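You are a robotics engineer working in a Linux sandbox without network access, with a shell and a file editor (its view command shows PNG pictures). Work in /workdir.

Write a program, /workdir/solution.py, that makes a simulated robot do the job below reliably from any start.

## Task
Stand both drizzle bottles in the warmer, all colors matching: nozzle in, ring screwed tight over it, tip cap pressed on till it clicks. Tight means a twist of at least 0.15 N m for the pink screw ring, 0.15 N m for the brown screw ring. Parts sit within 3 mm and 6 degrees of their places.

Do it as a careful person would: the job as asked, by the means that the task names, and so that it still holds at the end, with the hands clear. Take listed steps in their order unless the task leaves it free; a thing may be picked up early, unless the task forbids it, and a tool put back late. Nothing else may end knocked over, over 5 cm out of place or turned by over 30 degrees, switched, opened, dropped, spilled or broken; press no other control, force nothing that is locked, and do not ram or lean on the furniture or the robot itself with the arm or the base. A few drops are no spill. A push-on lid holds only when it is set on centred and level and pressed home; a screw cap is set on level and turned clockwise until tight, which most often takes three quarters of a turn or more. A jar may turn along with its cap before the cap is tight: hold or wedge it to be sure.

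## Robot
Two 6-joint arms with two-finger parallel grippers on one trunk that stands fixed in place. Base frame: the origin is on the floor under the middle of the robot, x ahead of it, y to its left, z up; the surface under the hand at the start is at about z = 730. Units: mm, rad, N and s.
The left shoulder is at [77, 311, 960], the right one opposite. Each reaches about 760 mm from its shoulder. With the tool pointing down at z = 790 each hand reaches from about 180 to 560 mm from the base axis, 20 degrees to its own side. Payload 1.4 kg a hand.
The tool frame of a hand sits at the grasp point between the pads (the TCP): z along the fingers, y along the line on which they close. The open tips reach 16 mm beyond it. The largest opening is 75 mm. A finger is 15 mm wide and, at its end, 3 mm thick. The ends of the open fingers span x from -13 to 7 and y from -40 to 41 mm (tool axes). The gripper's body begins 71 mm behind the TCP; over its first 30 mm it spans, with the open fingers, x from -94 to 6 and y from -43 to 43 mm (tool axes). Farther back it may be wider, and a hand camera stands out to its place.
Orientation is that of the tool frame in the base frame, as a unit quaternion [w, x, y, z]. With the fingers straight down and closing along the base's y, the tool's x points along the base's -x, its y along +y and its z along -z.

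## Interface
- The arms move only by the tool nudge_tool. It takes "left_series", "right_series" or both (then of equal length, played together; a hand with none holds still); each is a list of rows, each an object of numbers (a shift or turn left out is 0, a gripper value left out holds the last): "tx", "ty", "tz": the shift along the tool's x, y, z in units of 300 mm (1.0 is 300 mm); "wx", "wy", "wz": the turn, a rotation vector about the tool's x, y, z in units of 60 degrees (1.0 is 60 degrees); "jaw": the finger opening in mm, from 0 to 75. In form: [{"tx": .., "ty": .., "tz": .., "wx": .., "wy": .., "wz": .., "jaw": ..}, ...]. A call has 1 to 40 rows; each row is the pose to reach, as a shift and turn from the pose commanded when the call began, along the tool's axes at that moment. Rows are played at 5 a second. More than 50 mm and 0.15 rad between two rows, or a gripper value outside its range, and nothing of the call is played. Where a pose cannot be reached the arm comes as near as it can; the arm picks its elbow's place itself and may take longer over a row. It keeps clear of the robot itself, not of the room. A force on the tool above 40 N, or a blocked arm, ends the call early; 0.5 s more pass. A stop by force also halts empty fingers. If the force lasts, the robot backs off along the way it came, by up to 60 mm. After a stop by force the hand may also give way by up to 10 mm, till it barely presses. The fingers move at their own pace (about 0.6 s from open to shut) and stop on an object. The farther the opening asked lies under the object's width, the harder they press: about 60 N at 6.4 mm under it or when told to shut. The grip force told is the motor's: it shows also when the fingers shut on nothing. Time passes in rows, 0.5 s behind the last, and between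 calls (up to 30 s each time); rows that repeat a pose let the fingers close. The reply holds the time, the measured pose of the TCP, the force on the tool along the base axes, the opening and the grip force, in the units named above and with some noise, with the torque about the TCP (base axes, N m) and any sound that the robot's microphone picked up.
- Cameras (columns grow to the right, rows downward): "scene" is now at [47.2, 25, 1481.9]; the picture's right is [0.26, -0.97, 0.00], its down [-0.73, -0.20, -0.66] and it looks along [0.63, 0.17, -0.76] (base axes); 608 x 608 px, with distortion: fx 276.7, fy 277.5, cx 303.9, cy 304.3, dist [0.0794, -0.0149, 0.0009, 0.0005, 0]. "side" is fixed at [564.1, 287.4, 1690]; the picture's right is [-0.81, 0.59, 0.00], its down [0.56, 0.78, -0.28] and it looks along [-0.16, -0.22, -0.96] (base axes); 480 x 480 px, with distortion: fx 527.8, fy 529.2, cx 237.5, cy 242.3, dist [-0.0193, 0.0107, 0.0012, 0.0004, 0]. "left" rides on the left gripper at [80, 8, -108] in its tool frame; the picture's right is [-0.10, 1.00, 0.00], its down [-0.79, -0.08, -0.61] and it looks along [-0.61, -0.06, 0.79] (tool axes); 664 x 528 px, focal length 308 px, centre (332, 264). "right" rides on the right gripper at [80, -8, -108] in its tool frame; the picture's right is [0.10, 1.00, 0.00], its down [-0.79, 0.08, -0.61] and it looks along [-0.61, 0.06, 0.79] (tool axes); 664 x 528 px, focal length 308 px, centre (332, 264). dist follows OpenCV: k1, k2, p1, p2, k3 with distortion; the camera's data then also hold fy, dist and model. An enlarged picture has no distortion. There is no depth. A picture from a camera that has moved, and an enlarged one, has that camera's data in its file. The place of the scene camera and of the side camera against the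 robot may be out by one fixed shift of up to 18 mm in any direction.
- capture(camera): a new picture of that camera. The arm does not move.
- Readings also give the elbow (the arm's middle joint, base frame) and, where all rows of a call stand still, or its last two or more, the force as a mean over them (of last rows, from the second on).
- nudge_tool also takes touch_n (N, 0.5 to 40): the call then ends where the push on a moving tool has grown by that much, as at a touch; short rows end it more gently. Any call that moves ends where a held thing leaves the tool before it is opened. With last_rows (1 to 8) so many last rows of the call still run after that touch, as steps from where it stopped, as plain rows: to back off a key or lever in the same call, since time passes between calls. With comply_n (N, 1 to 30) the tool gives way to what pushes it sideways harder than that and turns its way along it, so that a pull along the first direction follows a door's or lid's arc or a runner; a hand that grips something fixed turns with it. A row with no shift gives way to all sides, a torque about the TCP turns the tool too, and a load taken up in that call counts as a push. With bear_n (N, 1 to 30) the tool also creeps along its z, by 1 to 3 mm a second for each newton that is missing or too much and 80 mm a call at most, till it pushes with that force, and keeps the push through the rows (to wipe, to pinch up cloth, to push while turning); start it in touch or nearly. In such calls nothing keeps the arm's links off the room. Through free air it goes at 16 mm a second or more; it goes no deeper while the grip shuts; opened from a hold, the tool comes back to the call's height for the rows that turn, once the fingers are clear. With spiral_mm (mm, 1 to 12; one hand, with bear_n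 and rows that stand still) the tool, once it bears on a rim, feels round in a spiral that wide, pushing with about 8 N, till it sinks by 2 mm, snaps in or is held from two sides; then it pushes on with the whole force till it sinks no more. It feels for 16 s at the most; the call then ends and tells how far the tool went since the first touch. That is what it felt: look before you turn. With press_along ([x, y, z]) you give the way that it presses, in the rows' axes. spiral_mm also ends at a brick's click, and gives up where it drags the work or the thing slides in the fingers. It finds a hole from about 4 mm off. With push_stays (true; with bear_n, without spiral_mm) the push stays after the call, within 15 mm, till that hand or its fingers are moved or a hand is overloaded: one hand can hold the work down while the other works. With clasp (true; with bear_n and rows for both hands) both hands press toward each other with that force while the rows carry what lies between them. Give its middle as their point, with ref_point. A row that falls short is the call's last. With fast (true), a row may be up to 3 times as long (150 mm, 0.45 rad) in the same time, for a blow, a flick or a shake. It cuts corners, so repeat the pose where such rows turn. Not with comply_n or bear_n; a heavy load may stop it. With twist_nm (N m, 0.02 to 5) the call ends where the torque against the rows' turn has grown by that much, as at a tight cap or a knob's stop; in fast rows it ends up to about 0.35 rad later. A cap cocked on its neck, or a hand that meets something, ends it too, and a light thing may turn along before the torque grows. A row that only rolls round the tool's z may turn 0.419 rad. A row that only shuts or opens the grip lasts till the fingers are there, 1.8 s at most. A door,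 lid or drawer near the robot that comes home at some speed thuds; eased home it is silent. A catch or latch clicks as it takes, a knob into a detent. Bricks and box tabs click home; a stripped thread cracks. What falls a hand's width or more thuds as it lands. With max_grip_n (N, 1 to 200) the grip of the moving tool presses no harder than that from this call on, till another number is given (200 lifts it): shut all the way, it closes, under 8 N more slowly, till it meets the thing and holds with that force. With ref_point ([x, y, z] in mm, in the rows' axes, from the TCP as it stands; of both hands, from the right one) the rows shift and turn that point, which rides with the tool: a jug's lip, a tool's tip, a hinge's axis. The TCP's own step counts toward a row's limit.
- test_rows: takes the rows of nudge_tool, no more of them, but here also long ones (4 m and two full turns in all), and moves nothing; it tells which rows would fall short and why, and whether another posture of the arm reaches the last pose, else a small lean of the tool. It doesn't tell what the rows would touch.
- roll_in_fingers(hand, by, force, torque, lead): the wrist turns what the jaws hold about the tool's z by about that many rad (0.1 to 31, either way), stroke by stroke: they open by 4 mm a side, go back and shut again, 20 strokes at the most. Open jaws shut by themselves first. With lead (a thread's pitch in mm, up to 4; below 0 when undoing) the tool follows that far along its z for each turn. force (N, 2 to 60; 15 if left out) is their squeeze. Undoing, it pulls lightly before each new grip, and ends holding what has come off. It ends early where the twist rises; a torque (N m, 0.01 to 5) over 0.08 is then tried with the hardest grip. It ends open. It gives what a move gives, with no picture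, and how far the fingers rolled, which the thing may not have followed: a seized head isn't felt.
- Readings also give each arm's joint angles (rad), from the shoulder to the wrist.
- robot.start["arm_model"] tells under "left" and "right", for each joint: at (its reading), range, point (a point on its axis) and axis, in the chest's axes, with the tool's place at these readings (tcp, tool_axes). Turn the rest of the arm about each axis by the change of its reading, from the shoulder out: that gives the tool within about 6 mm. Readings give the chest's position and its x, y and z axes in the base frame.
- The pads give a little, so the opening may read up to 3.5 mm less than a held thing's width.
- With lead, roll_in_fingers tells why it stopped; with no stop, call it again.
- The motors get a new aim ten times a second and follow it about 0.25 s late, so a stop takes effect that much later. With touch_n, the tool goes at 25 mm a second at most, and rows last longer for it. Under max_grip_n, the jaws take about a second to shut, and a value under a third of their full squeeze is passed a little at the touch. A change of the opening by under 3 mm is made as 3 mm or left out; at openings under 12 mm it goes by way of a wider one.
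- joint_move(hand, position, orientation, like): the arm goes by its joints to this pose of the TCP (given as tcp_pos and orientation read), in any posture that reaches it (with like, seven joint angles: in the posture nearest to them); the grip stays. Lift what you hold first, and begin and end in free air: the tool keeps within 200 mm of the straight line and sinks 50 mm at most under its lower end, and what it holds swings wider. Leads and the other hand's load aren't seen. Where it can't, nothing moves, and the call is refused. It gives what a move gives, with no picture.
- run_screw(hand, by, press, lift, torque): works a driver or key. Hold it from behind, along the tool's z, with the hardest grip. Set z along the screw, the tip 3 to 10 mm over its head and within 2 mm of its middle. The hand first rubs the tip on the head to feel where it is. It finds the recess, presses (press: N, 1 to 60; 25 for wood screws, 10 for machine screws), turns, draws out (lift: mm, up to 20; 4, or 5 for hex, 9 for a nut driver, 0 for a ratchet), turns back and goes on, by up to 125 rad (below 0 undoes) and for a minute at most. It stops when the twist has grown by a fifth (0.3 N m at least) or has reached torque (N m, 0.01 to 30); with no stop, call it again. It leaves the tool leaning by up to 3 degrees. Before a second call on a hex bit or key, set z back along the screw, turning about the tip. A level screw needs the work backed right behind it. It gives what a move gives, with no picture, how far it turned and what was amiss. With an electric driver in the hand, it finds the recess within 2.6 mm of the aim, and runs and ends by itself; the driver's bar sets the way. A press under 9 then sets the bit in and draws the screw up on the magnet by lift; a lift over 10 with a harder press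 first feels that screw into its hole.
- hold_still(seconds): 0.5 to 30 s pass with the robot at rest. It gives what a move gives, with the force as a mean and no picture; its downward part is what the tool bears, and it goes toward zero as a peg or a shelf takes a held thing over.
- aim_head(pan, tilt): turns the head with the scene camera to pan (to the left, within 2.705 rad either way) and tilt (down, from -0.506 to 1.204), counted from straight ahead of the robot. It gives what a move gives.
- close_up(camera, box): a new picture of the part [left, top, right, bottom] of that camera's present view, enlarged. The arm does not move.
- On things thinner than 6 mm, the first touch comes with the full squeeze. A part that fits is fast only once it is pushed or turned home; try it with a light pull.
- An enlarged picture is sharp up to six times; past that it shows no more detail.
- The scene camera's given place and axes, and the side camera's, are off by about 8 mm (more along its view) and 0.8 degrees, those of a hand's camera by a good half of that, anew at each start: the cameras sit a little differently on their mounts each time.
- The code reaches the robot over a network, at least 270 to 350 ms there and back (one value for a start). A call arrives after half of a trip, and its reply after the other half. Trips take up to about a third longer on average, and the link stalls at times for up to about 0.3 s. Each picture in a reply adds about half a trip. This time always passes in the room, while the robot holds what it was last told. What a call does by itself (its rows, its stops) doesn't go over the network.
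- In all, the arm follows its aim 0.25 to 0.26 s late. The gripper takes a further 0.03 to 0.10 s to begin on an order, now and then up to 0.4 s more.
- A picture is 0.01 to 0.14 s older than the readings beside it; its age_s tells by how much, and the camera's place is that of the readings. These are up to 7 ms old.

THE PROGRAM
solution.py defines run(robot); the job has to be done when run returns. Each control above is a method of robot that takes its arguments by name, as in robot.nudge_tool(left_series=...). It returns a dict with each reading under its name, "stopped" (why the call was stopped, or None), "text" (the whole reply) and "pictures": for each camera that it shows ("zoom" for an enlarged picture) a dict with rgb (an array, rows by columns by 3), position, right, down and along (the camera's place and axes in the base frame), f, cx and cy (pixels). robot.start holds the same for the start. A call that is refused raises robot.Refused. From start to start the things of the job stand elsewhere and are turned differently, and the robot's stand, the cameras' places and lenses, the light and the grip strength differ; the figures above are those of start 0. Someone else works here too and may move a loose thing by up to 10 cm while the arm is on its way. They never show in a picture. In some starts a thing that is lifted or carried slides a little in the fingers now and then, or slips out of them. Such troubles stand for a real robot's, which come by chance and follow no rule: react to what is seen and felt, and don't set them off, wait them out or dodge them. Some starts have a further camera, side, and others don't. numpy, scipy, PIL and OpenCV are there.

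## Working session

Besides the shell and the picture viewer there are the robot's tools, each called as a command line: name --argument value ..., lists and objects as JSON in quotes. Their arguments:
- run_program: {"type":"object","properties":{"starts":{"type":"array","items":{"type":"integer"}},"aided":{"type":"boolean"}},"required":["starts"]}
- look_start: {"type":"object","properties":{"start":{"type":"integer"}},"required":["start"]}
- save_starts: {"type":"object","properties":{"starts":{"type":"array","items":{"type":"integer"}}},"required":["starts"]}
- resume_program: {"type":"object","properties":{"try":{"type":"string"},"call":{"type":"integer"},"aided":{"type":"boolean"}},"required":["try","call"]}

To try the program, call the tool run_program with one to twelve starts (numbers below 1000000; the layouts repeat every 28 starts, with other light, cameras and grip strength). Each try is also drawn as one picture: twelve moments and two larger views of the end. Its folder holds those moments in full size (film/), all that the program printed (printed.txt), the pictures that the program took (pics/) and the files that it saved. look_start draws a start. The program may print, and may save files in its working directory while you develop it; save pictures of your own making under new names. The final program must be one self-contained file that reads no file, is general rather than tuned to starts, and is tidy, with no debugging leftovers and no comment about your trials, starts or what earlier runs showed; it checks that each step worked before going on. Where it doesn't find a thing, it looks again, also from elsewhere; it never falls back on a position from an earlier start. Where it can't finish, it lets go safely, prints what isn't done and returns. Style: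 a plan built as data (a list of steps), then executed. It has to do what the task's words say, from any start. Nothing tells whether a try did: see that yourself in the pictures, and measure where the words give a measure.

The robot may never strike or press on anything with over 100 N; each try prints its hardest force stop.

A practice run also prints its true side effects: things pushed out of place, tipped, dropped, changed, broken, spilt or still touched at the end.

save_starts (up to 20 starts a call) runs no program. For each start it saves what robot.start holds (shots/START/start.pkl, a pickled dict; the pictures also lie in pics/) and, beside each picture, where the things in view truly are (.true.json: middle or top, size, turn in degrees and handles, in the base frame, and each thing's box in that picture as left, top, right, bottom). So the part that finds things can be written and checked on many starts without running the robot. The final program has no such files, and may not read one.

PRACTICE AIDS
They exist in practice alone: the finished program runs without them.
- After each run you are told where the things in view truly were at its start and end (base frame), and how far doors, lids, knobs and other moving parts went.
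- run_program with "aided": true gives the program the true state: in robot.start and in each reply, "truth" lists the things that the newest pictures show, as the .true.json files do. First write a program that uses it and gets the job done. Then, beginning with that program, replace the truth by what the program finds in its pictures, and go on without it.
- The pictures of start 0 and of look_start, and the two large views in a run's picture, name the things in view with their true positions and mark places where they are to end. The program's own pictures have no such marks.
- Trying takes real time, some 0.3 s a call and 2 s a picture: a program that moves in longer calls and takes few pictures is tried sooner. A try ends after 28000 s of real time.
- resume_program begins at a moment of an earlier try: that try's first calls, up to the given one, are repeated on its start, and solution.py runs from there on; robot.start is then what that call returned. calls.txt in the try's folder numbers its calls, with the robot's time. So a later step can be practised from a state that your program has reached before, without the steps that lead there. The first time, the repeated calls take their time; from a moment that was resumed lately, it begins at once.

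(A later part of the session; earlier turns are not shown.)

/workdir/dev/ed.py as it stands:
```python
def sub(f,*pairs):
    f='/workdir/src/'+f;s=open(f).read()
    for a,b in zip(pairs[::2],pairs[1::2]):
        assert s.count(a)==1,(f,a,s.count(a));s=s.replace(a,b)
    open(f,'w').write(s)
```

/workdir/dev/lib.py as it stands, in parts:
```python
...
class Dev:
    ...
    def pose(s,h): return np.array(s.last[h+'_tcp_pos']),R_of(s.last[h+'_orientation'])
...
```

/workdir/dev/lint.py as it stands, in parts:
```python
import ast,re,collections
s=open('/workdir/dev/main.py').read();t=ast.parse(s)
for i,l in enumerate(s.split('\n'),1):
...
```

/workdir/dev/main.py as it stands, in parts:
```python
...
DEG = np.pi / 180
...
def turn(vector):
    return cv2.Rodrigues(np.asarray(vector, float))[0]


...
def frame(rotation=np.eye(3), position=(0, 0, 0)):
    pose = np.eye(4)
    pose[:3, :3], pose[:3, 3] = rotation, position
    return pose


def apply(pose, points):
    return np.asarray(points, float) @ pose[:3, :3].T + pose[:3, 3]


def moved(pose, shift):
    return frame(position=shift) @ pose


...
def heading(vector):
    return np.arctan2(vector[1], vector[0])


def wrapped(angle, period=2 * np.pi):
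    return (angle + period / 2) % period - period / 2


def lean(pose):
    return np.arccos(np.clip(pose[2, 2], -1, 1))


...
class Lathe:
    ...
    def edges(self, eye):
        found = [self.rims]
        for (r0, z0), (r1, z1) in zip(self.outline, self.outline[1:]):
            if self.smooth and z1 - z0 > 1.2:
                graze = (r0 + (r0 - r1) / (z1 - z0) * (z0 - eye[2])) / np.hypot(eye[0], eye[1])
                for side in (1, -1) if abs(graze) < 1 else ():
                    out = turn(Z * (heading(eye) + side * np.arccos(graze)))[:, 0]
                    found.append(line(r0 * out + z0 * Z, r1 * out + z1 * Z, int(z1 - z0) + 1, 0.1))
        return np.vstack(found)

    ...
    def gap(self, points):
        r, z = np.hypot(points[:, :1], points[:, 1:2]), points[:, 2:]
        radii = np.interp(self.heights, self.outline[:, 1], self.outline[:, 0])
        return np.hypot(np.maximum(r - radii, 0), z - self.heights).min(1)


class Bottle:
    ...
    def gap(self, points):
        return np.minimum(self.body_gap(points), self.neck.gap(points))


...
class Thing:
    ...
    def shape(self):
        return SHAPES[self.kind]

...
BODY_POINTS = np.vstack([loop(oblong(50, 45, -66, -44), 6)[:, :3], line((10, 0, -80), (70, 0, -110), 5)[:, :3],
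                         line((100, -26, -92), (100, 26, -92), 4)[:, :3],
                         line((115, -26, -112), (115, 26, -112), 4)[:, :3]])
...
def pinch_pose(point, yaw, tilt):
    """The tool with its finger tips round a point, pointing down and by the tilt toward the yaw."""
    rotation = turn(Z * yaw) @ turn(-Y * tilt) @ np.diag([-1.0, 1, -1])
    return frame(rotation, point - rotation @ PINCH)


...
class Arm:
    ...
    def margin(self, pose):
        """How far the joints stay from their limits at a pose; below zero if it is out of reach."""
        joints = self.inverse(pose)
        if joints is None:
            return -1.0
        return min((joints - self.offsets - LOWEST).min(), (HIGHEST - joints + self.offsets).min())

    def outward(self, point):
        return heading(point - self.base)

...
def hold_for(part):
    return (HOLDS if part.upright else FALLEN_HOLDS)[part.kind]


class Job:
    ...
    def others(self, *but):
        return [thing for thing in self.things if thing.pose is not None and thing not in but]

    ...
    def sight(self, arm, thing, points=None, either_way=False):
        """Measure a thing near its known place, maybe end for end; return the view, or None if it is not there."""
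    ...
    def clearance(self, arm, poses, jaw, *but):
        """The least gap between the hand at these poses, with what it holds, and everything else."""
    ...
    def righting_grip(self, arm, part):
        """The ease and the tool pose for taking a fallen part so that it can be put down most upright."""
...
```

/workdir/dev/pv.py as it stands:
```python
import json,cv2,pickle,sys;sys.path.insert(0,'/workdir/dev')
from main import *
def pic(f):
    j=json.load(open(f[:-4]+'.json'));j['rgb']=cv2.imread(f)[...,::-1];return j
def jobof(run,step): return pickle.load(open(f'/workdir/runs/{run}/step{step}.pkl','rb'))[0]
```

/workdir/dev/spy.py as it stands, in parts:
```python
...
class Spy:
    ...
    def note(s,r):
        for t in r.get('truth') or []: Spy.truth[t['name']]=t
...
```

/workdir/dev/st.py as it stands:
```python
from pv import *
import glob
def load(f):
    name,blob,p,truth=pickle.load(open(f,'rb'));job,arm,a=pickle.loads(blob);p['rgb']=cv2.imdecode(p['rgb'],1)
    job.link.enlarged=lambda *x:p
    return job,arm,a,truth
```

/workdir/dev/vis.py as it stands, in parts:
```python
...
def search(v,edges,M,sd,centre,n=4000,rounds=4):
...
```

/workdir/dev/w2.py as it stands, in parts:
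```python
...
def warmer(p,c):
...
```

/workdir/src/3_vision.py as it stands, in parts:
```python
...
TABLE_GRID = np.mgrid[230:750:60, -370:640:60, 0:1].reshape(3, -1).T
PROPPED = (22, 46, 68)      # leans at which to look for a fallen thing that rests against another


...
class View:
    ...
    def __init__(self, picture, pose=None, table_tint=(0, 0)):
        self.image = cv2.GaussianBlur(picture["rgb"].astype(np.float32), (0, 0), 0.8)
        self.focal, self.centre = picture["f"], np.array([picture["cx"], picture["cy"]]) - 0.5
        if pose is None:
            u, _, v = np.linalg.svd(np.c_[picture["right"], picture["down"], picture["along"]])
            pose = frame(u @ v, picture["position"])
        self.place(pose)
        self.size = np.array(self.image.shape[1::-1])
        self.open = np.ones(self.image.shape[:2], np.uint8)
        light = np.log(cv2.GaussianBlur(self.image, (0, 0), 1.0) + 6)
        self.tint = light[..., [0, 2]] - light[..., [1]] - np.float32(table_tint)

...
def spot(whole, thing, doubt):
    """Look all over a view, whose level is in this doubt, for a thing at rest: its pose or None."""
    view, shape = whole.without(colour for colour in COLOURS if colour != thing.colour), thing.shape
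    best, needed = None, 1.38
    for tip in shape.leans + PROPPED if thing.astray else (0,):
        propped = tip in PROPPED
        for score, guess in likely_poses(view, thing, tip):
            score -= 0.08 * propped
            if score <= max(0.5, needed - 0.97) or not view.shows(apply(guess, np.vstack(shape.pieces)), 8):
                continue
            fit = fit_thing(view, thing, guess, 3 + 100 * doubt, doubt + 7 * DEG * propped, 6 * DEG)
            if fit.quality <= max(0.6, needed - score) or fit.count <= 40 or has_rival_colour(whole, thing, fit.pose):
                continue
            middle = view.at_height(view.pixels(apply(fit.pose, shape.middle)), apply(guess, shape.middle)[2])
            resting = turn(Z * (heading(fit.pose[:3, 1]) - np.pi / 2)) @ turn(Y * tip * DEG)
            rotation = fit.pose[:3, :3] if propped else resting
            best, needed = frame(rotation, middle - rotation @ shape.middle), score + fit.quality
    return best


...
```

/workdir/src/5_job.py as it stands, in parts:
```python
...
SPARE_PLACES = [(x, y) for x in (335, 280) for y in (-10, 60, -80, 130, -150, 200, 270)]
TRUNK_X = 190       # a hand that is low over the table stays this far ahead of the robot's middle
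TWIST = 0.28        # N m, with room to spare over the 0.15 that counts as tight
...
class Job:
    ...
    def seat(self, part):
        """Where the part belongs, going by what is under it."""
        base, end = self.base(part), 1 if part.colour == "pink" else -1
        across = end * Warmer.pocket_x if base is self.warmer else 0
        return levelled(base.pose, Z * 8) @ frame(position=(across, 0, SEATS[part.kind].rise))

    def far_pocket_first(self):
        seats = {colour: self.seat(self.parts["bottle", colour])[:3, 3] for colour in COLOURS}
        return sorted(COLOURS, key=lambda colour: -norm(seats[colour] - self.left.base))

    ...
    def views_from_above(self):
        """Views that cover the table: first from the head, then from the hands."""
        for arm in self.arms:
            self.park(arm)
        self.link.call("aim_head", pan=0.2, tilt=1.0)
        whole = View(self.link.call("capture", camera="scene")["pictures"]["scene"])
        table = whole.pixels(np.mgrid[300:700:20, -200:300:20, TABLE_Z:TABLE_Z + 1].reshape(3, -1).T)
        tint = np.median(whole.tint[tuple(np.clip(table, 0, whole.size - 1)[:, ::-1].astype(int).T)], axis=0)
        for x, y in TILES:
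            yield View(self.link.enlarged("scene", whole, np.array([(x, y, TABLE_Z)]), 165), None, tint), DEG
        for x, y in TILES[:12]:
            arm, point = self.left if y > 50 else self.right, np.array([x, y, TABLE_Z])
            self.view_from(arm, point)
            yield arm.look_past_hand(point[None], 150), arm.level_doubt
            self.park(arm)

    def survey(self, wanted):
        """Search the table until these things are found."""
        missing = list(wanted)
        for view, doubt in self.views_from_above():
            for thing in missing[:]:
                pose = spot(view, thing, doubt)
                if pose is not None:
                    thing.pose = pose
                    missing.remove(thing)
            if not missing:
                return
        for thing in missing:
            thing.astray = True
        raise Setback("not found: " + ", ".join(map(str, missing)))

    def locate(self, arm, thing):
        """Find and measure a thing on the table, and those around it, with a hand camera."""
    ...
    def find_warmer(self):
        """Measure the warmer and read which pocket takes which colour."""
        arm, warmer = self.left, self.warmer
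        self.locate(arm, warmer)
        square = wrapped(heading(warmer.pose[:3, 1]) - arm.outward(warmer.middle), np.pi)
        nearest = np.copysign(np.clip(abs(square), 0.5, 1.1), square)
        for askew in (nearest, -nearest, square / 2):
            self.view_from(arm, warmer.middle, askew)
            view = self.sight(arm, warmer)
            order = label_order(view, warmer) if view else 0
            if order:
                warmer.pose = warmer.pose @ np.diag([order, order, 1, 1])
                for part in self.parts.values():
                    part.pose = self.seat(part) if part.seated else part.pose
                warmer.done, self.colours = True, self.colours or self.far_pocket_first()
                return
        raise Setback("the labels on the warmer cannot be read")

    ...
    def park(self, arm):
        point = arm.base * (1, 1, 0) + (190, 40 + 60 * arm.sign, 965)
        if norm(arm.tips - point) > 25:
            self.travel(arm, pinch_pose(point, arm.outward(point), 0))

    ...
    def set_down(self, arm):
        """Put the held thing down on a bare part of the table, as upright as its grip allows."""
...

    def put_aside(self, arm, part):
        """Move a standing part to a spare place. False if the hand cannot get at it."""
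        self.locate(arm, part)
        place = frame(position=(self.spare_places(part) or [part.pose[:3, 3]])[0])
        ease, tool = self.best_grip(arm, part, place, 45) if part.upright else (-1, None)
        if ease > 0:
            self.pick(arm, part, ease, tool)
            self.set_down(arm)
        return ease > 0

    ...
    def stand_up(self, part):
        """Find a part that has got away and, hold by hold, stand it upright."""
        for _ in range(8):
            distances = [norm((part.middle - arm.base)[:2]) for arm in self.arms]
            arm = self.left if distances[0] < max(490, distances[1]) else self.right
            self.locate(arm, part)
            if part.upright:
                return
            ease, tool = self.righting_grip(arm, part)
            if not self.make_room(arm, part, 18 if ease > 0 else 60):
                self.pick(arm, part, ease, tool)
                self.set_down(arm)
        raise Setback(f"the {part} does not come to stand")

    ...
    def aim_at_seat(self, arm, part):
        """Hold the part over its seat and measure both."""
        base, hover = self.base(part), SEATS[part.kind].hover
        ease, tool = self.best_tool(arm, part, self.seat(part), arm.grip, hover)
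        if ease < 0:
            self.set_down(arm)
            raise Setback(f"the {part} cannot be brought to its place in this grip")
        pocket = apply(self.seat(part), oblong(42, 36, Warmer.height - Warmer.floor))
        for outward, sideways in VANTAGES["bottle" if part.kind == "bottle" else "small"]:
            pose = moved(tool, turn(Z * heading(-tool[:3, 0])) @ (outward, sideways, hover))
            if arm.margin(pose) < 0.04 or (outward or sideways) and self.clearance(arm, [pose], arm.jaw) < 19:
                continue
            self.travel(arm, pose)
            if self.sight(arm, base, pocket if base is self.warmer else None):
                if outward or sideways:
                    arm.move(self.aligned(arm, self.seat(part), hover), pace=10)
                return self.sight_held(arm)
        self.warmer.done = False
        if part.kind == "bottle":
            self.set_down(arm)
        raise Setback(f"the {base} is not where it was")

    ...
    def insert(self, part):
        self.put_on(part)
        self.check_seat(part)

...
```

```bash
cd /workdir && python3 - <<'EOF'
import sys;sys.path.insert(0,'/workdir/dev')
from ed import sub
sub('2_shapes.py','''        found = [self.rims]
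        for (r0, z0), (r1, z1) in zip(self.outline, self.outline[1:]):
            if self.smooth and z1 - z0 > 1.2:
''','''        found, edge_on = [self.rims], abs(eye[2] - self.height / 2) < 0.2 * np.hypot(eye[0], eye[1])
        for (r0, z0), (r1, z1) in zip(self.outline, self.outline[1:]):
            if (self.smooth or edge_on) and z1 - z0 > 1.2:
''')
sub('3_vision.py','''PROPPED = (22, 46, 68)      # leans at which to look for a fallen thing that rests against another
''','','''    """Look all over a view, whose level is in this doubt, for a thing at rest: its pose or None."""
''','''    """Look all over a view, whose level is in this doubt, for a thing: its pose or None.

    A thing that is astray may lie at any of its rests, or between them, propped on something else.
    """
''','''    best, needed = None, 1.38
    for tip in shape.leans + PROPPED if thing.astray else (0,):
        propped = tip in PROPPED
''','''    between = [tip for tip in range(22, max(shape.leans), 23) if all(abs(tip - rest) > 10 for rest in shape.leans)]
    best, needed = None, 1.38
    for tip in (*shape.leans, *between) if thing.astray else (0,):
        propped = tip in between
''')
sub('5_job.py','''    def far_pocket_first(self):''','''    def note(self, thing, pose):
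        """Take a new pose for a thing. What is seated in the warmer goes along with that."""
        before, thing.pose = thing.pose, pose
        if thing is self.warmer and before is not None:
            if pose[:3, 0] @ before[:3, 0] < 0:
                thing.pose = pose @ END_FOR_END
            self.reseat()

    def reseat(self):
        for part in self.parts.values():
            if part.seated:
                part.pose = self.seat(part)

    def far_pocket_first(self):''','''                if pose is not None:
                    thing.pose = pose
                    missing.remove(thing)
''','''                if pose is not None:
                    self.note(thing, pose)
                    missing.remove(thing)
''','''            if pose is None:
                thing.astray = thing.astray or askew > 0
                continue
            thing.pose = pose
''','''            if pose is not None:
                self.note(thing, pose)
            elif thing is not self.warmer:
                thing.astray = thing.astray or askew > 0
                continue
''','''        arm, warmer = self.left, self.warmer
        self.locate(arm, warmer)
''','''        arm, warmer = self.left, self.warmer
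        self.empty_hands()
        self.locate(arm, warmer)
''','''                warmer.pose = warmer.pose @ np.diag([order, order, 1, 1])
                for part in self.parts.values():
                    part.pose = self.seat(part) if part.seated else part.pose
''','''                warmer.pose = warmer.pose if order > 0 else warmer.pose @ END_FOR_END
                self.reseat()
''','''TRUNK_X = 190 ''','''END_FOR_END = frame(turn(Z * np.pi))
TRUNK_X = 190 ''','''    def put_aside(self, arm, part):''','''    def empty_hands(self):
        for arm in self.arms:
            if arm.held:
                self.set_down(arm)

    def put_aside(self, arm, part):''','''        for arm in self.arms:
            if arm.held:
                self.set_down(arm)
        if part.pose is None:
''','''        self.empty_hands()
        if part.pose is None:
''','''        for arm in self.arms:
            if arm.held:
                self.set_down(arm)
            self.park(arm)
''','''        self.empty_hands()
        for arm in self.arms:
            self.park(arm)
''','''        self.warmer.done = False
        if part.kind == "bottle":
            self.set_down(arm)
''','''        self.warmer.done = False
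''','''            arm = self.left if distances[0] < max(490, distances[1]) else self.right
            self.locate(arm, part)
            if part.upright:
                return
''','''            arm, other = self.arms if distances[0] < max(490, distances[1]) else self.arms[::-1]
            try:
                self.locate(arm, part)
            except Setback:
                arm = other
                self.locate(arm, part)
            if part.upright:
                if arm is other:
                    self.put_aside(arm, part)
                return
''')
EOF
python3 dev/build.py; python3 dev/lint.py; grep -n "def locate" -A22 dev/main.py
```

```text
unused def run
unused local edges eye
1050:    def locate(self, arm, thing):
1051-        """Find and measure a thing on the table, and those around it, with a hand camera."""
1052-        for askew in (0.0, 0.6, -0.6):
1053-            if thing.pose is None or askew < 0:
1054-                self.survey([thing])
1055-            self.view_from(arm, thing.middle, askew)
1056-            view = arm.look_past_hand(thing.middle[None], 150)
1057-            pose = spot(view, thing, arm.level_doubt)
1058-            if pose is not None:
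1059-                self.note(thing, pose)
1060-            elif thing is not self.warmer:
1061-                thing.astray = thing.astray or askew > 0
1062-                continue
1063-            if self.sight(arm, thing, either_way=thing.astray and thing.kind in ("ring", "cap")):
1064-                thing.astray = lean(thing.pose) > 8 * DEG
1065-                view.place(arm.tool @ arm.mount)
1066-                self.note_neighbours(view, thing, arm.level_doubt)
1067-                return
1068-        raise Setback(f"the {thing} is not seen from the {arm.side} hand")
1069-
1070-    def note_neighbours(self, view, thing, doubt):
1071-        for other in self.others(thing, self.warmer, self.left.held, self.right.held):
1072-            if not other.seated and norm(other.middle - thing.middle) < 220:
```

run_program --starts '[19,5,21,27,3,12]' --aided true

```text
start 19: the program ran to its end; ended at 951 s after 432 calls; force stops 0; side effects: none; picture: runs/027_start19/film.png
truly, at the start (base frame, mm): bottle warmer middle [489.0, 122.0, 752.0], turned -69.0 degrees; pink drizzle bottle middle [507.0, 323.0, 788.0], turned -84.0 degrees; pink nozzle middle [521.0, -63.0, 755.0], turned 93.0 degrees; brown drizzle bottle middle [504.0, 403.0, 788.0], turned -84.0 degrees; brown nozzle middle [465.0, -127.0, 755.0], turned 93.0 degrees; pink screw ring middle [468.0, -187.0, 742.0], turned 93.0 degrees; pink tip cap middle [527.0, -123.0, 745.0], turned 93.0 degrees; brown screw ring middle [461.0, -67.0, 742.0], turned 93.0 degrees; brown tip cap middle [528.0, -183.0, 745.0], turned 93.0 degrees; bottle tray middle [503.0, 363.0, 735.0], turned -84.0 degrees; nozzle tray middle [495.0, -125.0, 735.0], turned -87.0 degrees
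truly, at the end (base frame, mm): bottle warmer middle [489.0, 122.0, 752.0], turned -70.0 degrees; pink drizzle bottle middle [474.0, 164.0, 792.0], turned -70.0 degrees; pink nozzle middle [666.0, -108.0, 740.0], turned 72.0 degrees; brown drizzle bottle middle [505.0, 79.0, 792.0], turned -162.0 degrees; brown nozzle middle [505.0, 80.0, 860.0], turned 72.0 degrees; pink screw ring middle [466.0, -189.0, 742.0], turned 93.0 degrees; pink tip cap middle [525.0, -125.0, 745.0], turned 93.0 degrees; brown screw ring middle [505.0, 79.0, 844.0], turned 108.0 degrees; brown tip cap middle [287.0, -102.0, 739.0], turned 68.0 degrees; bottle tray middle [503.0, 363.0, 735.0], turned -84.0 degrees; nozzle tray middle [493.0, -127.0, 735.0], turned -87.0 degrees
Setback (put the brown nozzle in its bottle): the brown nozzle has slipped out of the fingers
Setback (put the pink nozzle in its bottle): the pink nozzle has slipped out of the fingers
Setback (put the pink nozzle in its bottle): the right hand cannot get at the pink nozzle
Setback (put the pink nozzle in its bottle): the right hand cannot get at the pink nozzle
Setback (put the pink nozzle in its bottle): the right hand cannot get at the pink nozzle
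Setback (put the pink nozzle in its bottle): the right hand cannot get at the pink nozzle
Setback (screw the brown ring tight): the brown ring has slipped out of the fingers
Setback (press the brown cap on): the brown cap has slipped out of the fingers
Setback (press the brown cap on): the left hand cannot get at the brown cap
Setback (press the brown cap on): the left hand cannot get at the brown cap
Setback (press the brown cap on): the left hand cannot get at the brown cap
Setback (press the brown cap on): the left hand cannot get at the brown cap
Setback (put the pink nozzle in its bottle): the right hand cannot get at the pink nozzle
Setback (put the pink nozzle in its bottle): the right hand cannot get at the pink nozzle
Setback (put the pink nozzle in its bottle): the right hand cannot get at the pink nozzle
Setback (put the pink nozzle in its bottle): the right hand cannot get at the pink nozzle
Setback (put the pink nozzle in its bottle): the right hand cannot get at the pink nozzle
Setback (press the brown cap on): the left hand cannot get at the brown cap
Setback (press the brown cap on): the left hand cannot get at the brown cap
Setback (press the brown cap on): the brown cap is not where it was
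Setback (press the brown cap on): the left hand cannot get at the brown cap
Setback (press the brown cap on): the left hand cannot get at the brown cap
Not done: put the pink nozzle in its bottle; screw the pink ring tight; press the brown cap on; press the pink cap on

start 5: the program ran to its end; ended at 1648 s after 752 calls; force stops 0; side effects: none; picture: runs/027_start5/film.png
truly, at the start (base frame, mm): bottle warmer middle [476.0, 122.0, 752.0], turned 162.0 degrees; pink drizzle bottle middle [502.0, 349.0, 788.0], turned -68.0 degrees; pink nozzle middle [515.0, -20.0, 755.0], turned 95.0 degrees; brown drizzle bottle middle [476.0, 424.0, 788.0], turned -68.0 degrees; brown nozzle middle [460.0, -85.0, 755.0], turned 95.0 degrees; pink screw ring middle [465.0, -145.0, 742.0], turned 95.0 degrees; pink tip cap middle [522.0, -80.0, 745.0], turned 95.0 degrees; brown screw ring middle [455.0, -25.0, 742.0], turned 95.0 degrees; brown tip cap middle [525.0, -140.0, 745.0], turned 95.0 degrees; nozzle tray middle [490.0, -83.0, 735.0], turned -85.0 degrees; bottle tray middle [486.0, 386.0, 735.0], turned -68.0 degrees
truly, at the end (base frame, mm): bottle warmer middle [476.0, 122.0, 752.0], turned 161.0 degrees; pink drizzle bottle middle [519.0, 107.0, 792.0], turned -110.0 degrees; pink nozzle middle [518.0, 107.0, 860.0], turned 115.0 degrees; brown drizzle bottle middle [434.0, 136.0, 792.0], turned -110.0 degrees; brown nozzle middle [434.0, 136.0, 860.0], turned -136.0 degrees; pink screw ring middle [519.0, 107.0, 844.0], turned 87.0 degrees; pink tip cap middle [518.0, 107.0, 876.0], turned -75.0 degrees; brown screw ring middle [434.0, 136.0, 844.0], turned 101.0 degrees; brown tip cap middle [434.0, 136.0, 876.0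], turned -30.0 degrees; bottle tray middle [486.0, 386.0, 735.0], turned -68.0 degrees; nozzle tray middle [491.0, -69.0, 735.0], turned -89.0 degrees
Setback (stand the brown bottle in its pocket): the brown bottle has slipped out of the fingers
Setback (put the pink nozzle in its bottle): the pink nozzle has slipped out of the fingers
Setback (put the brown nozzle in its bottle): the brown nozzle has slipped out of the fingers
Setback (put the brown nozzle in its bottle): the fingers missed the brown nozzle and shut to 0 mm
Setback (screw the pink ring tight): the pink ring has slipped out of the fingers
Setback (screw the brown ring tight): the brown ring has slipped out of the fingers
Setback (press the pink cap on): the pink cap has slipped out of the fingers
Setback (press the brown cap on): the brown cap has slipped out of the fingers
All done.

start 21: the program ran to its end; ended at 1041 s after 460 calls; force stops 0; side effects: none; picture: runs/027_start21/film.png
truly, at the start (base frame, mm): bottle warmer middle [453.0, 176.0, 752.0], turned -150.0 degrees; pink drizzle bottle middle [503.0, 365.0, 788.0], turned -82.0 degrees; pink nozzle middle [525.0, -19.0, 755.0], turned 94.0 degrees; brown drizzle bottle middle [496.0, 445.0, 788.0], turned -82.0 degrees; brown nozzle middle [469.0, -82.0, 755.0], turned 94.0 degrees; pink screw ring middle [473.0, -142.0, 742.0], turned 94.0 degrees; pink tip cap middle [531.0, -78.0, 745.0], turned 94.0 degrees; brown screw ring middle [465.0, -23.0, 742.0], turned 94.0 degrees; brown tip cap middle [533.0, -138.0, 745.0], turned 94.0 degrees; nozzle tray middle [499.0, -80.0, 735.0], turned -86.0 degrees; bottle tray middle [497.0, 405.0, 735.0], turned -82.0 degrees
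truly, at the end (base frame, mm): bottle warmer middle [453.0, 176.0, 752.0], turned -150.0 degrees; pink drizzle bottle middle [491.0, 199.0, 792.0], turned -61.0 degrees; pink nozzle middle [492.0, 199.0, 860.0], turned 114.0 degrees; brown drizzle bottle middle [414.0, 154.0, 792.0], turned -152.0 degrees; brown nozzle middle [414.0, 154.0, 860.0], turned 112.0 degrees; pink screw ring middle [491.0, 199.0, 844.0], turned 119.0 degrees; pink tip cap middle [492.0, 199.0, 876.0], turned 124.0 degrees; brown screw ring middle [414.0, 154.0, 844.0], turned 106.0 degrees; brown tip cap middle [414.0, 154.0, 876.0], turned 117.0 degrees; bottle tray middle [497.0, 405.0, 735.0], turned -82.0 degrees; nozzle tray middle [499.0, -80.0, 735.0], turned -86.0 degrees
Setback (stand the brown bottle in its pocket): the cream warmer is not where it was
Setback (screw the pink ring tight): the pink ring is not where it was
Setback (screw the brown ring tight): the brown nozzle is not where it was
All done.

start 27: the program ran to its end; ended at 1045 s after 496 calls; force stops 0; side effects: none; picture: runs/027_start27/film.png
truly, at the start (base frame, mm): bottle warmer middle [527.0, 154.0, 752.0], turned 86.0 degrees; pink drizzle bottle middle [465.0, 358.0, 788.0], turned -107.0 degrees; pink nozzle middle [537.0, 4.0, 755.0], turned 89.0 degrees; brown drizzle bottle middle [494.0, 433.0, 788.0], turned -107.0 degrees; brown nozzle middle [476.0, -56.0, 755.0], turned 89.0 degrees; pink screw ring middle [475.0, -116.0, 742.0], turned 89.0 degrees; pink tip cap middle [538.0, -56.0, 745.0], turned 89.0 degrees; brown screw ring middle [477.0, 4.0, 742.0], turned 89.0 degrees; brown tip cap middle [535.0, -116.0, 745.0], turned 89.0 degrees; nozzle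 tray middle [506.0, -56.0, 735.0], turned -91.0 degrees; bottle tray middle [477.0, 397.0, 735.0], turned -107.0 degrees
truly, at the end (base frame, mm): bottle warmer middle [526.0, 154.0, 752.0], turned 86.0 degrees; pink drizzle bottle middle [523.0, 109.0, 792.0], turned -95.0 degrees; pink nozzle middle [523.0, 109.0, 860.0], turned 99.0 degrees; brown drizzle bottle middle [530.0, 199.0, 792.0], turned -95.0 degrees; brown nozzle middle [530.0, 199.0, 860.0], turned 108.0 degrees; pink screw ring middle [523.0, 109.0, 844.0], turned 100.0 degrees; pink tip cap middle [523.0, 109.0, 876.0], turned 101.0 degrees; brown screw ring middle [530.0, 199.0, 844.0], turned 103.0 degrees; brown tip cap middle [530.0, 199.0, 876.0], turned 112.0 degrees; bottle tray middle [477.0, 397.0, 735.0], turned -107.0 degrees; nozzle tray middle [506.0, -56.0, 735.0], turned -91.0 degrees
Setback (put the brown nozzle in its bottle): the brown bottle is not where it was
Setback (press the brown cap on): the brown ring is not where it was
All done.

start 3: the program ran to its end; ended at 3120 s after 998 calls; force stops 0; side effects: none; picture: runs/027_start3/film.png
truly, at the start (base frame, mm): bottle warmer middle [507.0, 165.0, 752.0], turned 179.0 degrees; pink drizzle bottle middle [532.0, 377.0, 788.0], turned -91.0 degrees; pink nozzle middle [528.0, -49.0, 755.0], turned 87.0 degrees; brown drizzle bottle middle [539.0, 457.0, 788.0], turned -91.0 degrees; brown nozzle middle [465.0, -106.0, 755.0], turned 87.0 degrees; pink screw ring middle [462.0, -166.0, 742.0], turned 87.0 degrees; pink tip cap middle [527.0, -109.0, 745.0], turned 87.0 degrees; brown screw ring middle [468.0, -46.0, 742.0], turned 87.0 degrees; brown tip cap middle [522.0,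 -168.0, 745.0], turned 87.0 degrees; nozzle tray middle [495.0, -107.0, 735.0], turned -93.0 degrees; bottle tray middle [533.0, 417.0, 735.0], turned -91.0 degrees
truly, at the end (base frame, mm): bottle warmer middle [505.0, 165.0, 752.0], turned 179.0 degrees; pink drizzle bottle middle [551.0, 164.0, 792.0], turned -91.0 degrees; pink nozzle middle [567.0, 116.0, 740.0], turned 96.0 degrees; brown drizzle bottle middle [460.0, 166.0, 792.0], turned -92.0 degrees; brown nozzle middle [459.0, 166.0, 860.0], turned -106.0 degrees; pink screw ring middle [462.0, -166.0, 742.0], turned 87.0 degrees; pink tip cap middle [527.0, -109.0, 745.0], turned 87.0 degrees; brown screw ring middle [458.0, 166.0, 856.0], turned -118.0 degrees; brown tip cap middle [522.0, -169.0, 745.0], turned 87.0 degrees; bottle tray middle [533.0, 417.0, 735.0], turned -91.0 degrees; nozzle tray middle [495.0, -107.0, 735.0], turned -93.0 degrees
Setback (put the pink nozzle in its bottle): the pink nozzle has slipped out of the fingers
Setback (put the pink nozzle in its bottle): the right hand cannot get at the pink nozzle
Setback (put the pink nozzle in its bottle): the right hand cannot get at the pink nozzle
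Setback (put the pink nozzle in its bottle): the right hand cannot get at the pink nozzle
Setback (put the pink nozzle in its bottle): the right hand cannot get at the pink nozzle
Setback (put the brown nozzle in its bottle): the brown nozzle has slipped out of the fingers
Setback (screw the brown ring tight): the brown ring has slipped out of the fingers
Setback (screw the brown ring tight): the brown ring does not get tight
Setback (screw the brown ring tight): the brown ring does not get tight
Setback (screw the brown ring tight): the brown ring does not get tight
Setback (screw the brown ring tight): the brown ring does not get tight
Setback (put the pink nozzle in its bottle): the right hand cannot get at the pink nozzle
Setback (put the pink nozzle in its bottle): the right hand cannot get at the pink nozzle
Setback (put the pink nozzle in its bottle): the right hand cannot get at the pink nozzle
Setback (put the pink nozzle in its bottle): the right hand cannot get at the pink nozzle
Setback (put the pink nozzle in its bottle): the right hand cannot get at the pink nozzle
Setback (screw the brown ring tight): the left arm was stopped short of a pose
Setback (back off): the left arm was stopped short of a pose
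Setback (screw the brown ring tight): the left arm was stopped short of a pose
Setback (back off): the left arm was stopped short of a pose
Setback (screw the brown ring tight): the left arm was stopped short of a pose
Setback (back off): the left arm was stopped short of a pose
Setback (screw the brown ring tight): the left arm was stopped short of a pose
Setback (back off): the left arm was stopped short of a pose
Setback (screw the brown ring tight): the left arm was stopped short of a pose
Setback (back off): the left arm was stopped short of a pose
Not done: put the pink nozzle in its bottle; screw the pink ring tight; screw the brown ring tight; press the pink cap on; press the brown cap on

start 12: the program ran to its end; ended at 987 s after 472 calls; force stops 0; side effects: none; picture: runs/027_start12/film.png
truly, at the start (base frame, mm): bottle warmer middle [473.0, 180.0, 752.0], turned -80.0 degrees; pink drizzle bottle middle [490.0, 369.0, 788.0], turned -85.0 degrees; pink nozzle middle [508.0, -46.0, 755.0], turned 95.0 degrees; brown drizzle bottle middle [487.0, 449.0, 788.0], turned -85.0 degrees; brown nozzle middle [454.0, -111.0, 755.0], turned 95.0 degrees; pink screw ring middle [460.0, -171.0, 742.0], turned 95.0 degrees; pink tip cap middle [516.0, -106.0, 745.0], turned 95.0 degrees; brown screw ring middle [449.0, -52.0, 742.0], turned 95.0 degrees; brown tip cap middle [519.0, -166.0, 745.0], turned 95.0 degrees; nozzle tray middle [484.0, -109.0, 735.0], turned -85.0 degrees; bottle tray middle [486.0, 409.0, 735.0], turned -85.0 degrees
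truly, at the end (base frame, mm): bottle warmer middle [473.0, 180.0, 752.0], turned -80.0 degrees; pink drizzle bottle middle [465.0, 224.0, 792.0], turned -82.0 degrees; pink nozzle middle [465.0, 225.0, 860.0], turned 108.0 degrees; brown drizzle bottle middle [482.0, 136.0, 792.0], turned -80.0 degrees; brown nozzle middle [487.0, 43.0, 740.0], turned -121.0 degrees; pink screw ring middle [465.0, 224.0, 844.0], turned 140.0 degrees; pink tip cap middle [646.0, 137.0, 739.0], turned -78.0 degrees; brown screw ring middle [357.0, 62.0, 738.0], turned 94.0 degrees; brown tip cap middle [519.0, -166.0, 745.0], turned 95.0 degrees; bottle tray middle [486.0, 409.0, 735.0], turned -85.0 degrees; nozzle tray middle [484.0, -109.0, 735.0], turned -85.0 degrees
Setback (put the brown nozzle in its bottle): the brown nozzle has slipped out of the fingers
Setback (put the brown nozzle in its bottle): the brown nozzle has shifted
Setback (put the brown nozzle in its bottle): the left hand cannot get at the brown nozzle
Setback (put the brown nozzle in its bottle): the left hand cannot get at the brown nozzle
Setback (put the brown nozzle in its bottle): the left hand cannot get at the brown nozzle
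Setback (put the pink nozzle in its bottle): the pink nozzle has slipped out of the fingers
Setback (screw the pink ring tight): the pink ring has slipped out of the fingers
Setback (press the pink cap on): the pink cap has slipped out of the fingers
Setback (press the pink cap on): the left hand cannot get at the pink cap
Setback (press the pink cap on): the left hand cannot get at the pink cap
Setback (press the pink cap on): the left hand cannot get at the pink cap
Setback (press the pink cap on): the left hand cannot get at the pink cap
Setback (put the brown nozzle in its bottle): the left hand cannot get at the brown nozzle
Setback (put the brown nozzle in its bottle): the left hand cannot get at the brown nozzle
Setback (put the brown nozzle in its bottle): the left hand cannot get at the brown nozzle
Setback (put the brown nozzle in its bottle): the left hand cannot get at the brown nozzle
Setback (put the brown nozzle in its bottle): the left hand cannot get at the brown nozzle
Setback (press the pink cap on): the left hand cannot get at the pink cap
Setback (press the pink cap on): the left hand cannot get at the pink cap
Setback (press the pink cap on): the left hand cannot get at the pink cap
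Setback (press the pink cap on): the left hand cannot get at the pink cap
Setback (press the pink cap on): the left hand cannot get at the pink cap
Not done: put the brown nozzle in its bottle; screw the brown ring tight; press the brown cap on; press the pink cap on
```

```bash
cd /workdir && cat > dev/t_slide.py <<'EOF'
import glob,re,collections,numpy as np
C=collections.Counter();N=collections.Counter()
for d in sorted(glob.glob('/workdir/runs/0[12]*')):
    r=int(d.split('/')[-1][:3])
    if r<16: continue
    try: L=open(d+'/dbg.txt').readlines()
    except: continue
    drop=-9
    for l in L:
        n=int(l.split()[0]) if l[0].isdigit() else 0
        if 'DROP' in l: drop=n
        x=re.search(r'grasp \w+ \w+ (\w+)',l)
        if x: N[x[1]]+=1
        if 'slipped' in l and n-drop>5: print(d[-12:],l.strip()[:120])
        x=re.search(r'fit \w+ (\w+) \(sight_held<(\w+)\) q=([\d.]+).*moved \[(.*?)\] \[(.*?)\]',l)
        if x and float(x[3])>.62 and x[2]!='pick':
            v=np.array(x[4].split(),float);w=np.array(x[5].split(),float)
            if np.linalg.norm(v)>2.5: print('   slide',d[-12:],n,x[1],x[2],v,w);C[x[1]]+=1
print(C,N)
EOF
python3 dev/t_slide.py
```

```text
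   slide s/016_start2 264 ring aim_at_seat [ 1.1 -0.3 -4.7] [ 0.4 -0.  -0. ]
   slide s/016_start4 67 bottle aim_at_seat [ 1.3  0.1 -9. ] [ 0.1 -2.3  0.1]
   slide s/016_start4 95 bottle aim_at_seat [ 0.3 -0.  -8.7] [-0.   0.   0.1]
   slide s/016_start4 147 bottle aim_at_seat [-0.2 -0.1 -5. ] [-0.4 -0.4  0. ]
s/016_start4 168 >>> Setback (stand the brown bottle in its pocket): the brown bottle has slipped out of the fingers
   slide /017_start12 37 bottle aim_at_seat [-0.  -0.1 -5.4] [-0.4  0.1 -0.3]
   slide /017_start12 72 bottle aim_at_seat [-0.2 -0.  -5. ] [-0.1  0.5  0.1]
   slide s/017_start6 111 nozzle aim_at_seat [-0.   0.  -2.6] [-0.4  0.  -0. ]
   slide /020_start22 37 bottle aim_at_seat [-0.1  0.2 -2.8] [-0.   0.  -0.2]
   slide s/020_start4 43 bottle aim_at_seat [-0.2  0.  -5.4] [-0.1  0.3  0.1]
   slide /021_start19 152 bottle aim_at_seat [-0.2  0.  -3.6] [0.2 0.4 0.4]
   slide /021_start19 288 nozzle set_down [-1.8 -0.8 -2.2] [ 0.7 -2.9  0. ]
/021_start19 484 >>> Setback (put the pink nozzle in its bottle): the pink nozzle has slipped out of the fingers
   slide 025_start105 165 ring aim_at_seat [ 2.6 -0.4 -5.3] [ 0.4 -0.9  0. ]
   slide 025_start105 184 ring put_on [-2.3  0.4 -2.7] [0.6 3.1 0. ]
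   slide 025_start107 108 nozzle aim_at_seat [ 0.1 -0.  -3.2] [0.4 0.1 0. ]
   slide 025_start110 176 ring aim_at_seat [ 0.8 -0.3 -5. ] [ 0.1 -0.5 -0. ]
   slide 025_start111 38 bottle aim_at_seat [-0.   0.  -2.9] [-0.1 -0.1 -0. ]
   slide 025_start111 72 bottle aim_at_seat [-0.1 -0.  -3.7] [-0.2 -0.7 -0.2]
/026_start19 359 >>> Setback (screw the brown ring tight): the brown ring has slipped out of the fingers
   slide /026_start22 72 bottle aim_at_seat [ 0.1  0.  -4.1] [ 0.1 -0.3  0.5]
   slide s/026_start5 39 bottle aim_at_seat [-0.1  0.1 -3.8] [-0.  0.  0.]
   slide s/027_start3 77 bottle aim_at_seat [-0.1 -0.1 -4.3] [-0.2 -0.6 -0.4]
   slide s/027_start5 38 bottle aim_at_seat [-0.   0.  -3.9] [-0.2 -0.1  0.3]
s/027_start5 72 >>> Setback (stand the brown bottle in its pocket): the brown bottle has slipped out of the fingers
   slide s/027_start5 96 bottle aim_at_seat [-0.1 -0.  -3.5] [-0.5 -0.6 -0.6]
Counter({'bottle': 15, 'ring': 4, 'nozzle': 3}) Counter({'ring': 749, 'nozzle': 142, 'bottle': 140, 'cap': 122})
```

```bash
cd /workdir && cat > dev/t_get.py <<'EOF'
import sys,glob,re;sys.path.insert(0,'/workdir/dev')
import numpy as np,main as m,st
from st import load
from main import *
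np.set_printoptions(precision=0,suppress=True,linewidth=200)
seen=set();cases=[]
for d in sorted(glob.glob('/workdir/runs/02[4-7]_*')):
    for l in open(d+'/dbg.txt'):
        x=re.match(r'(\d+) +righting_grip (\w+) (\w+ \w+) -1.0',l)
        if x and (d,x[3]) not in seen: seen.add((d,x[3]));cases.append((d,int(x[1])))
for d,n in cases:
    job,arm,a,tr=load(f'{d}/st/{n:03d}_sight.pkl');t=a[0];job.sight(arm,t)
    near=min((o.gap(t.points),str(o)) for o in job.others(t))
    print(d[-12:],n,arm.side,t,t.middle,'axis',np.degrees(heading(t.pose[:3,2])).round(),'lean',np.degrees(lean(t.pose)).round(),'near %.0f %s'%near,[round(job.righting_grip(x,t)[0],1) for x in job.arms])
    axis=t.pose[:3,2];point=apply(t.pose,Z*hold_for(t).height)
    for x in job.arms:
      for yaw in heading(axis)+np.array([0,np.pi]):
        o=[]
        for tilt in np.array([-42,-28,0,28,42])*DEG:
            tool=pinch_pose(point,yaw,tilt)@frame(position=Z*4.5)
            o.append('%5.2f/%3.0f/%3.0f'%(min(x.margin(tool),x.margin(moved(tool,Z*25))),job.clearance(x,[tool],hold_for(t).jaw,t),apply(tool,BODY_POINTS)[:,0].min()))
        if any(float(k.split('/')[0])>0 for k in o): print('     ',x.side,'askew %4.0f'%np.degrees(wrapped(yaw-x.outward(point))),*o)
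EOF
python3 dev/t_get.py
```

```text
s/024_start9 43 left brown bottle [763. 307. 755.] axis -131.0 lean 90.0 near 177 cream warmer [-1.0, -1.0]
/026_start22 113 left brown nozzle [495.  55. 739.] axis 96.0 lean 110.0 near 0 cream warmer [-1.0, np.float64(4.6)]
      left askew  -53 -1.00/ -3/458 -1.00/ 16/456 -1.00/ 17/452  0.86/-15/449  0.91/-22/447
      right askew   58 -1.00/-14/440 -1.00/-20/441 -1.00/-13/443  0.33/ 10/448  0.64/  0/451
      right askew -122  0.10/ -3/458  0.09/ 16/456 -1.00/ 17/452 -1.00/-15/449 -1.00/-22/447
/026_start22 838 right brown cap [ 732. -262.  734.] axis 125.0 lean 89.0 near 382 cream warmer [-1.0, -1.0]
/027_start12 131 left brown nozzle [467.  38. 734.] axis 96.0 lean 111.0 near 40 cream warmer [-1.0, np.float64(5.2)]
      left askew  -50 -1.00/ -9/429 -1.00/ 11/428  0.21/  0/424  0.97/-11/421  0.93/-22/419
      right askew   57 -1.00/ -9/413 -1.00/-13/413 -1.00/ -8/416  0.70/ 28/420  0.88/  0/423
      right askew -123  0.10/ -9/429  0.09/ 11/428 -0.01/  0/424 -1.00/-11/421 -1.00/-22/419
/027_start12 417 left pink cap [626. 138. 740.] axis -168.0 lean 90.0 near 117 cream warmer [-1.0, -1.0]
      left askew   28 -1.00/ -7/617 -1.00/ 22/579 -1.00/ 36/509  0.28/-14/466  0.81/-22/457
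/027_start19 170 right pink nozzle [ 654. -112.  724.] axis -175.0 lean 106.0 near 105 pink cap [-1.0, -1.0]
      right askew  -12 -1.00/-19/659 -1.00/ 10/621 -1.00/ 63/550 -1.00/ 18/505  0.52/ -4/497
/027_start19 374 left brown cap [ 277. -106.  739.] axis -18.0 lean 85.0 near 192 pink ring [-1.0, np.float64(4.2)]
      left askew   44 -1.00/ -8/266 -1.00/ 21/229  0.55/ 74/161  1.20/ 41/119  0.99/  6/111
      right askew  -60  0.29/ -8/266  0.54/ 21/229  0.87/ 74/161  0.61/ 41/119  0.54/  6/111
      right askew  120  0.48/ -8/151  0.34/ 21/153  0.06/ 74/177 -0.26/ 41/222 -0.44/  6/249
s/027_start3 122 right pink nozzle [567. 125. 747.] axis 157.0 lean 109.0 near -11 cream warmer [-1.0, -1.0]
      left askew   -4 -1.00/  4/567 -1.00/  5/531 -1.00/  6/466  0.79/-17/425  1.19/-22/417
```

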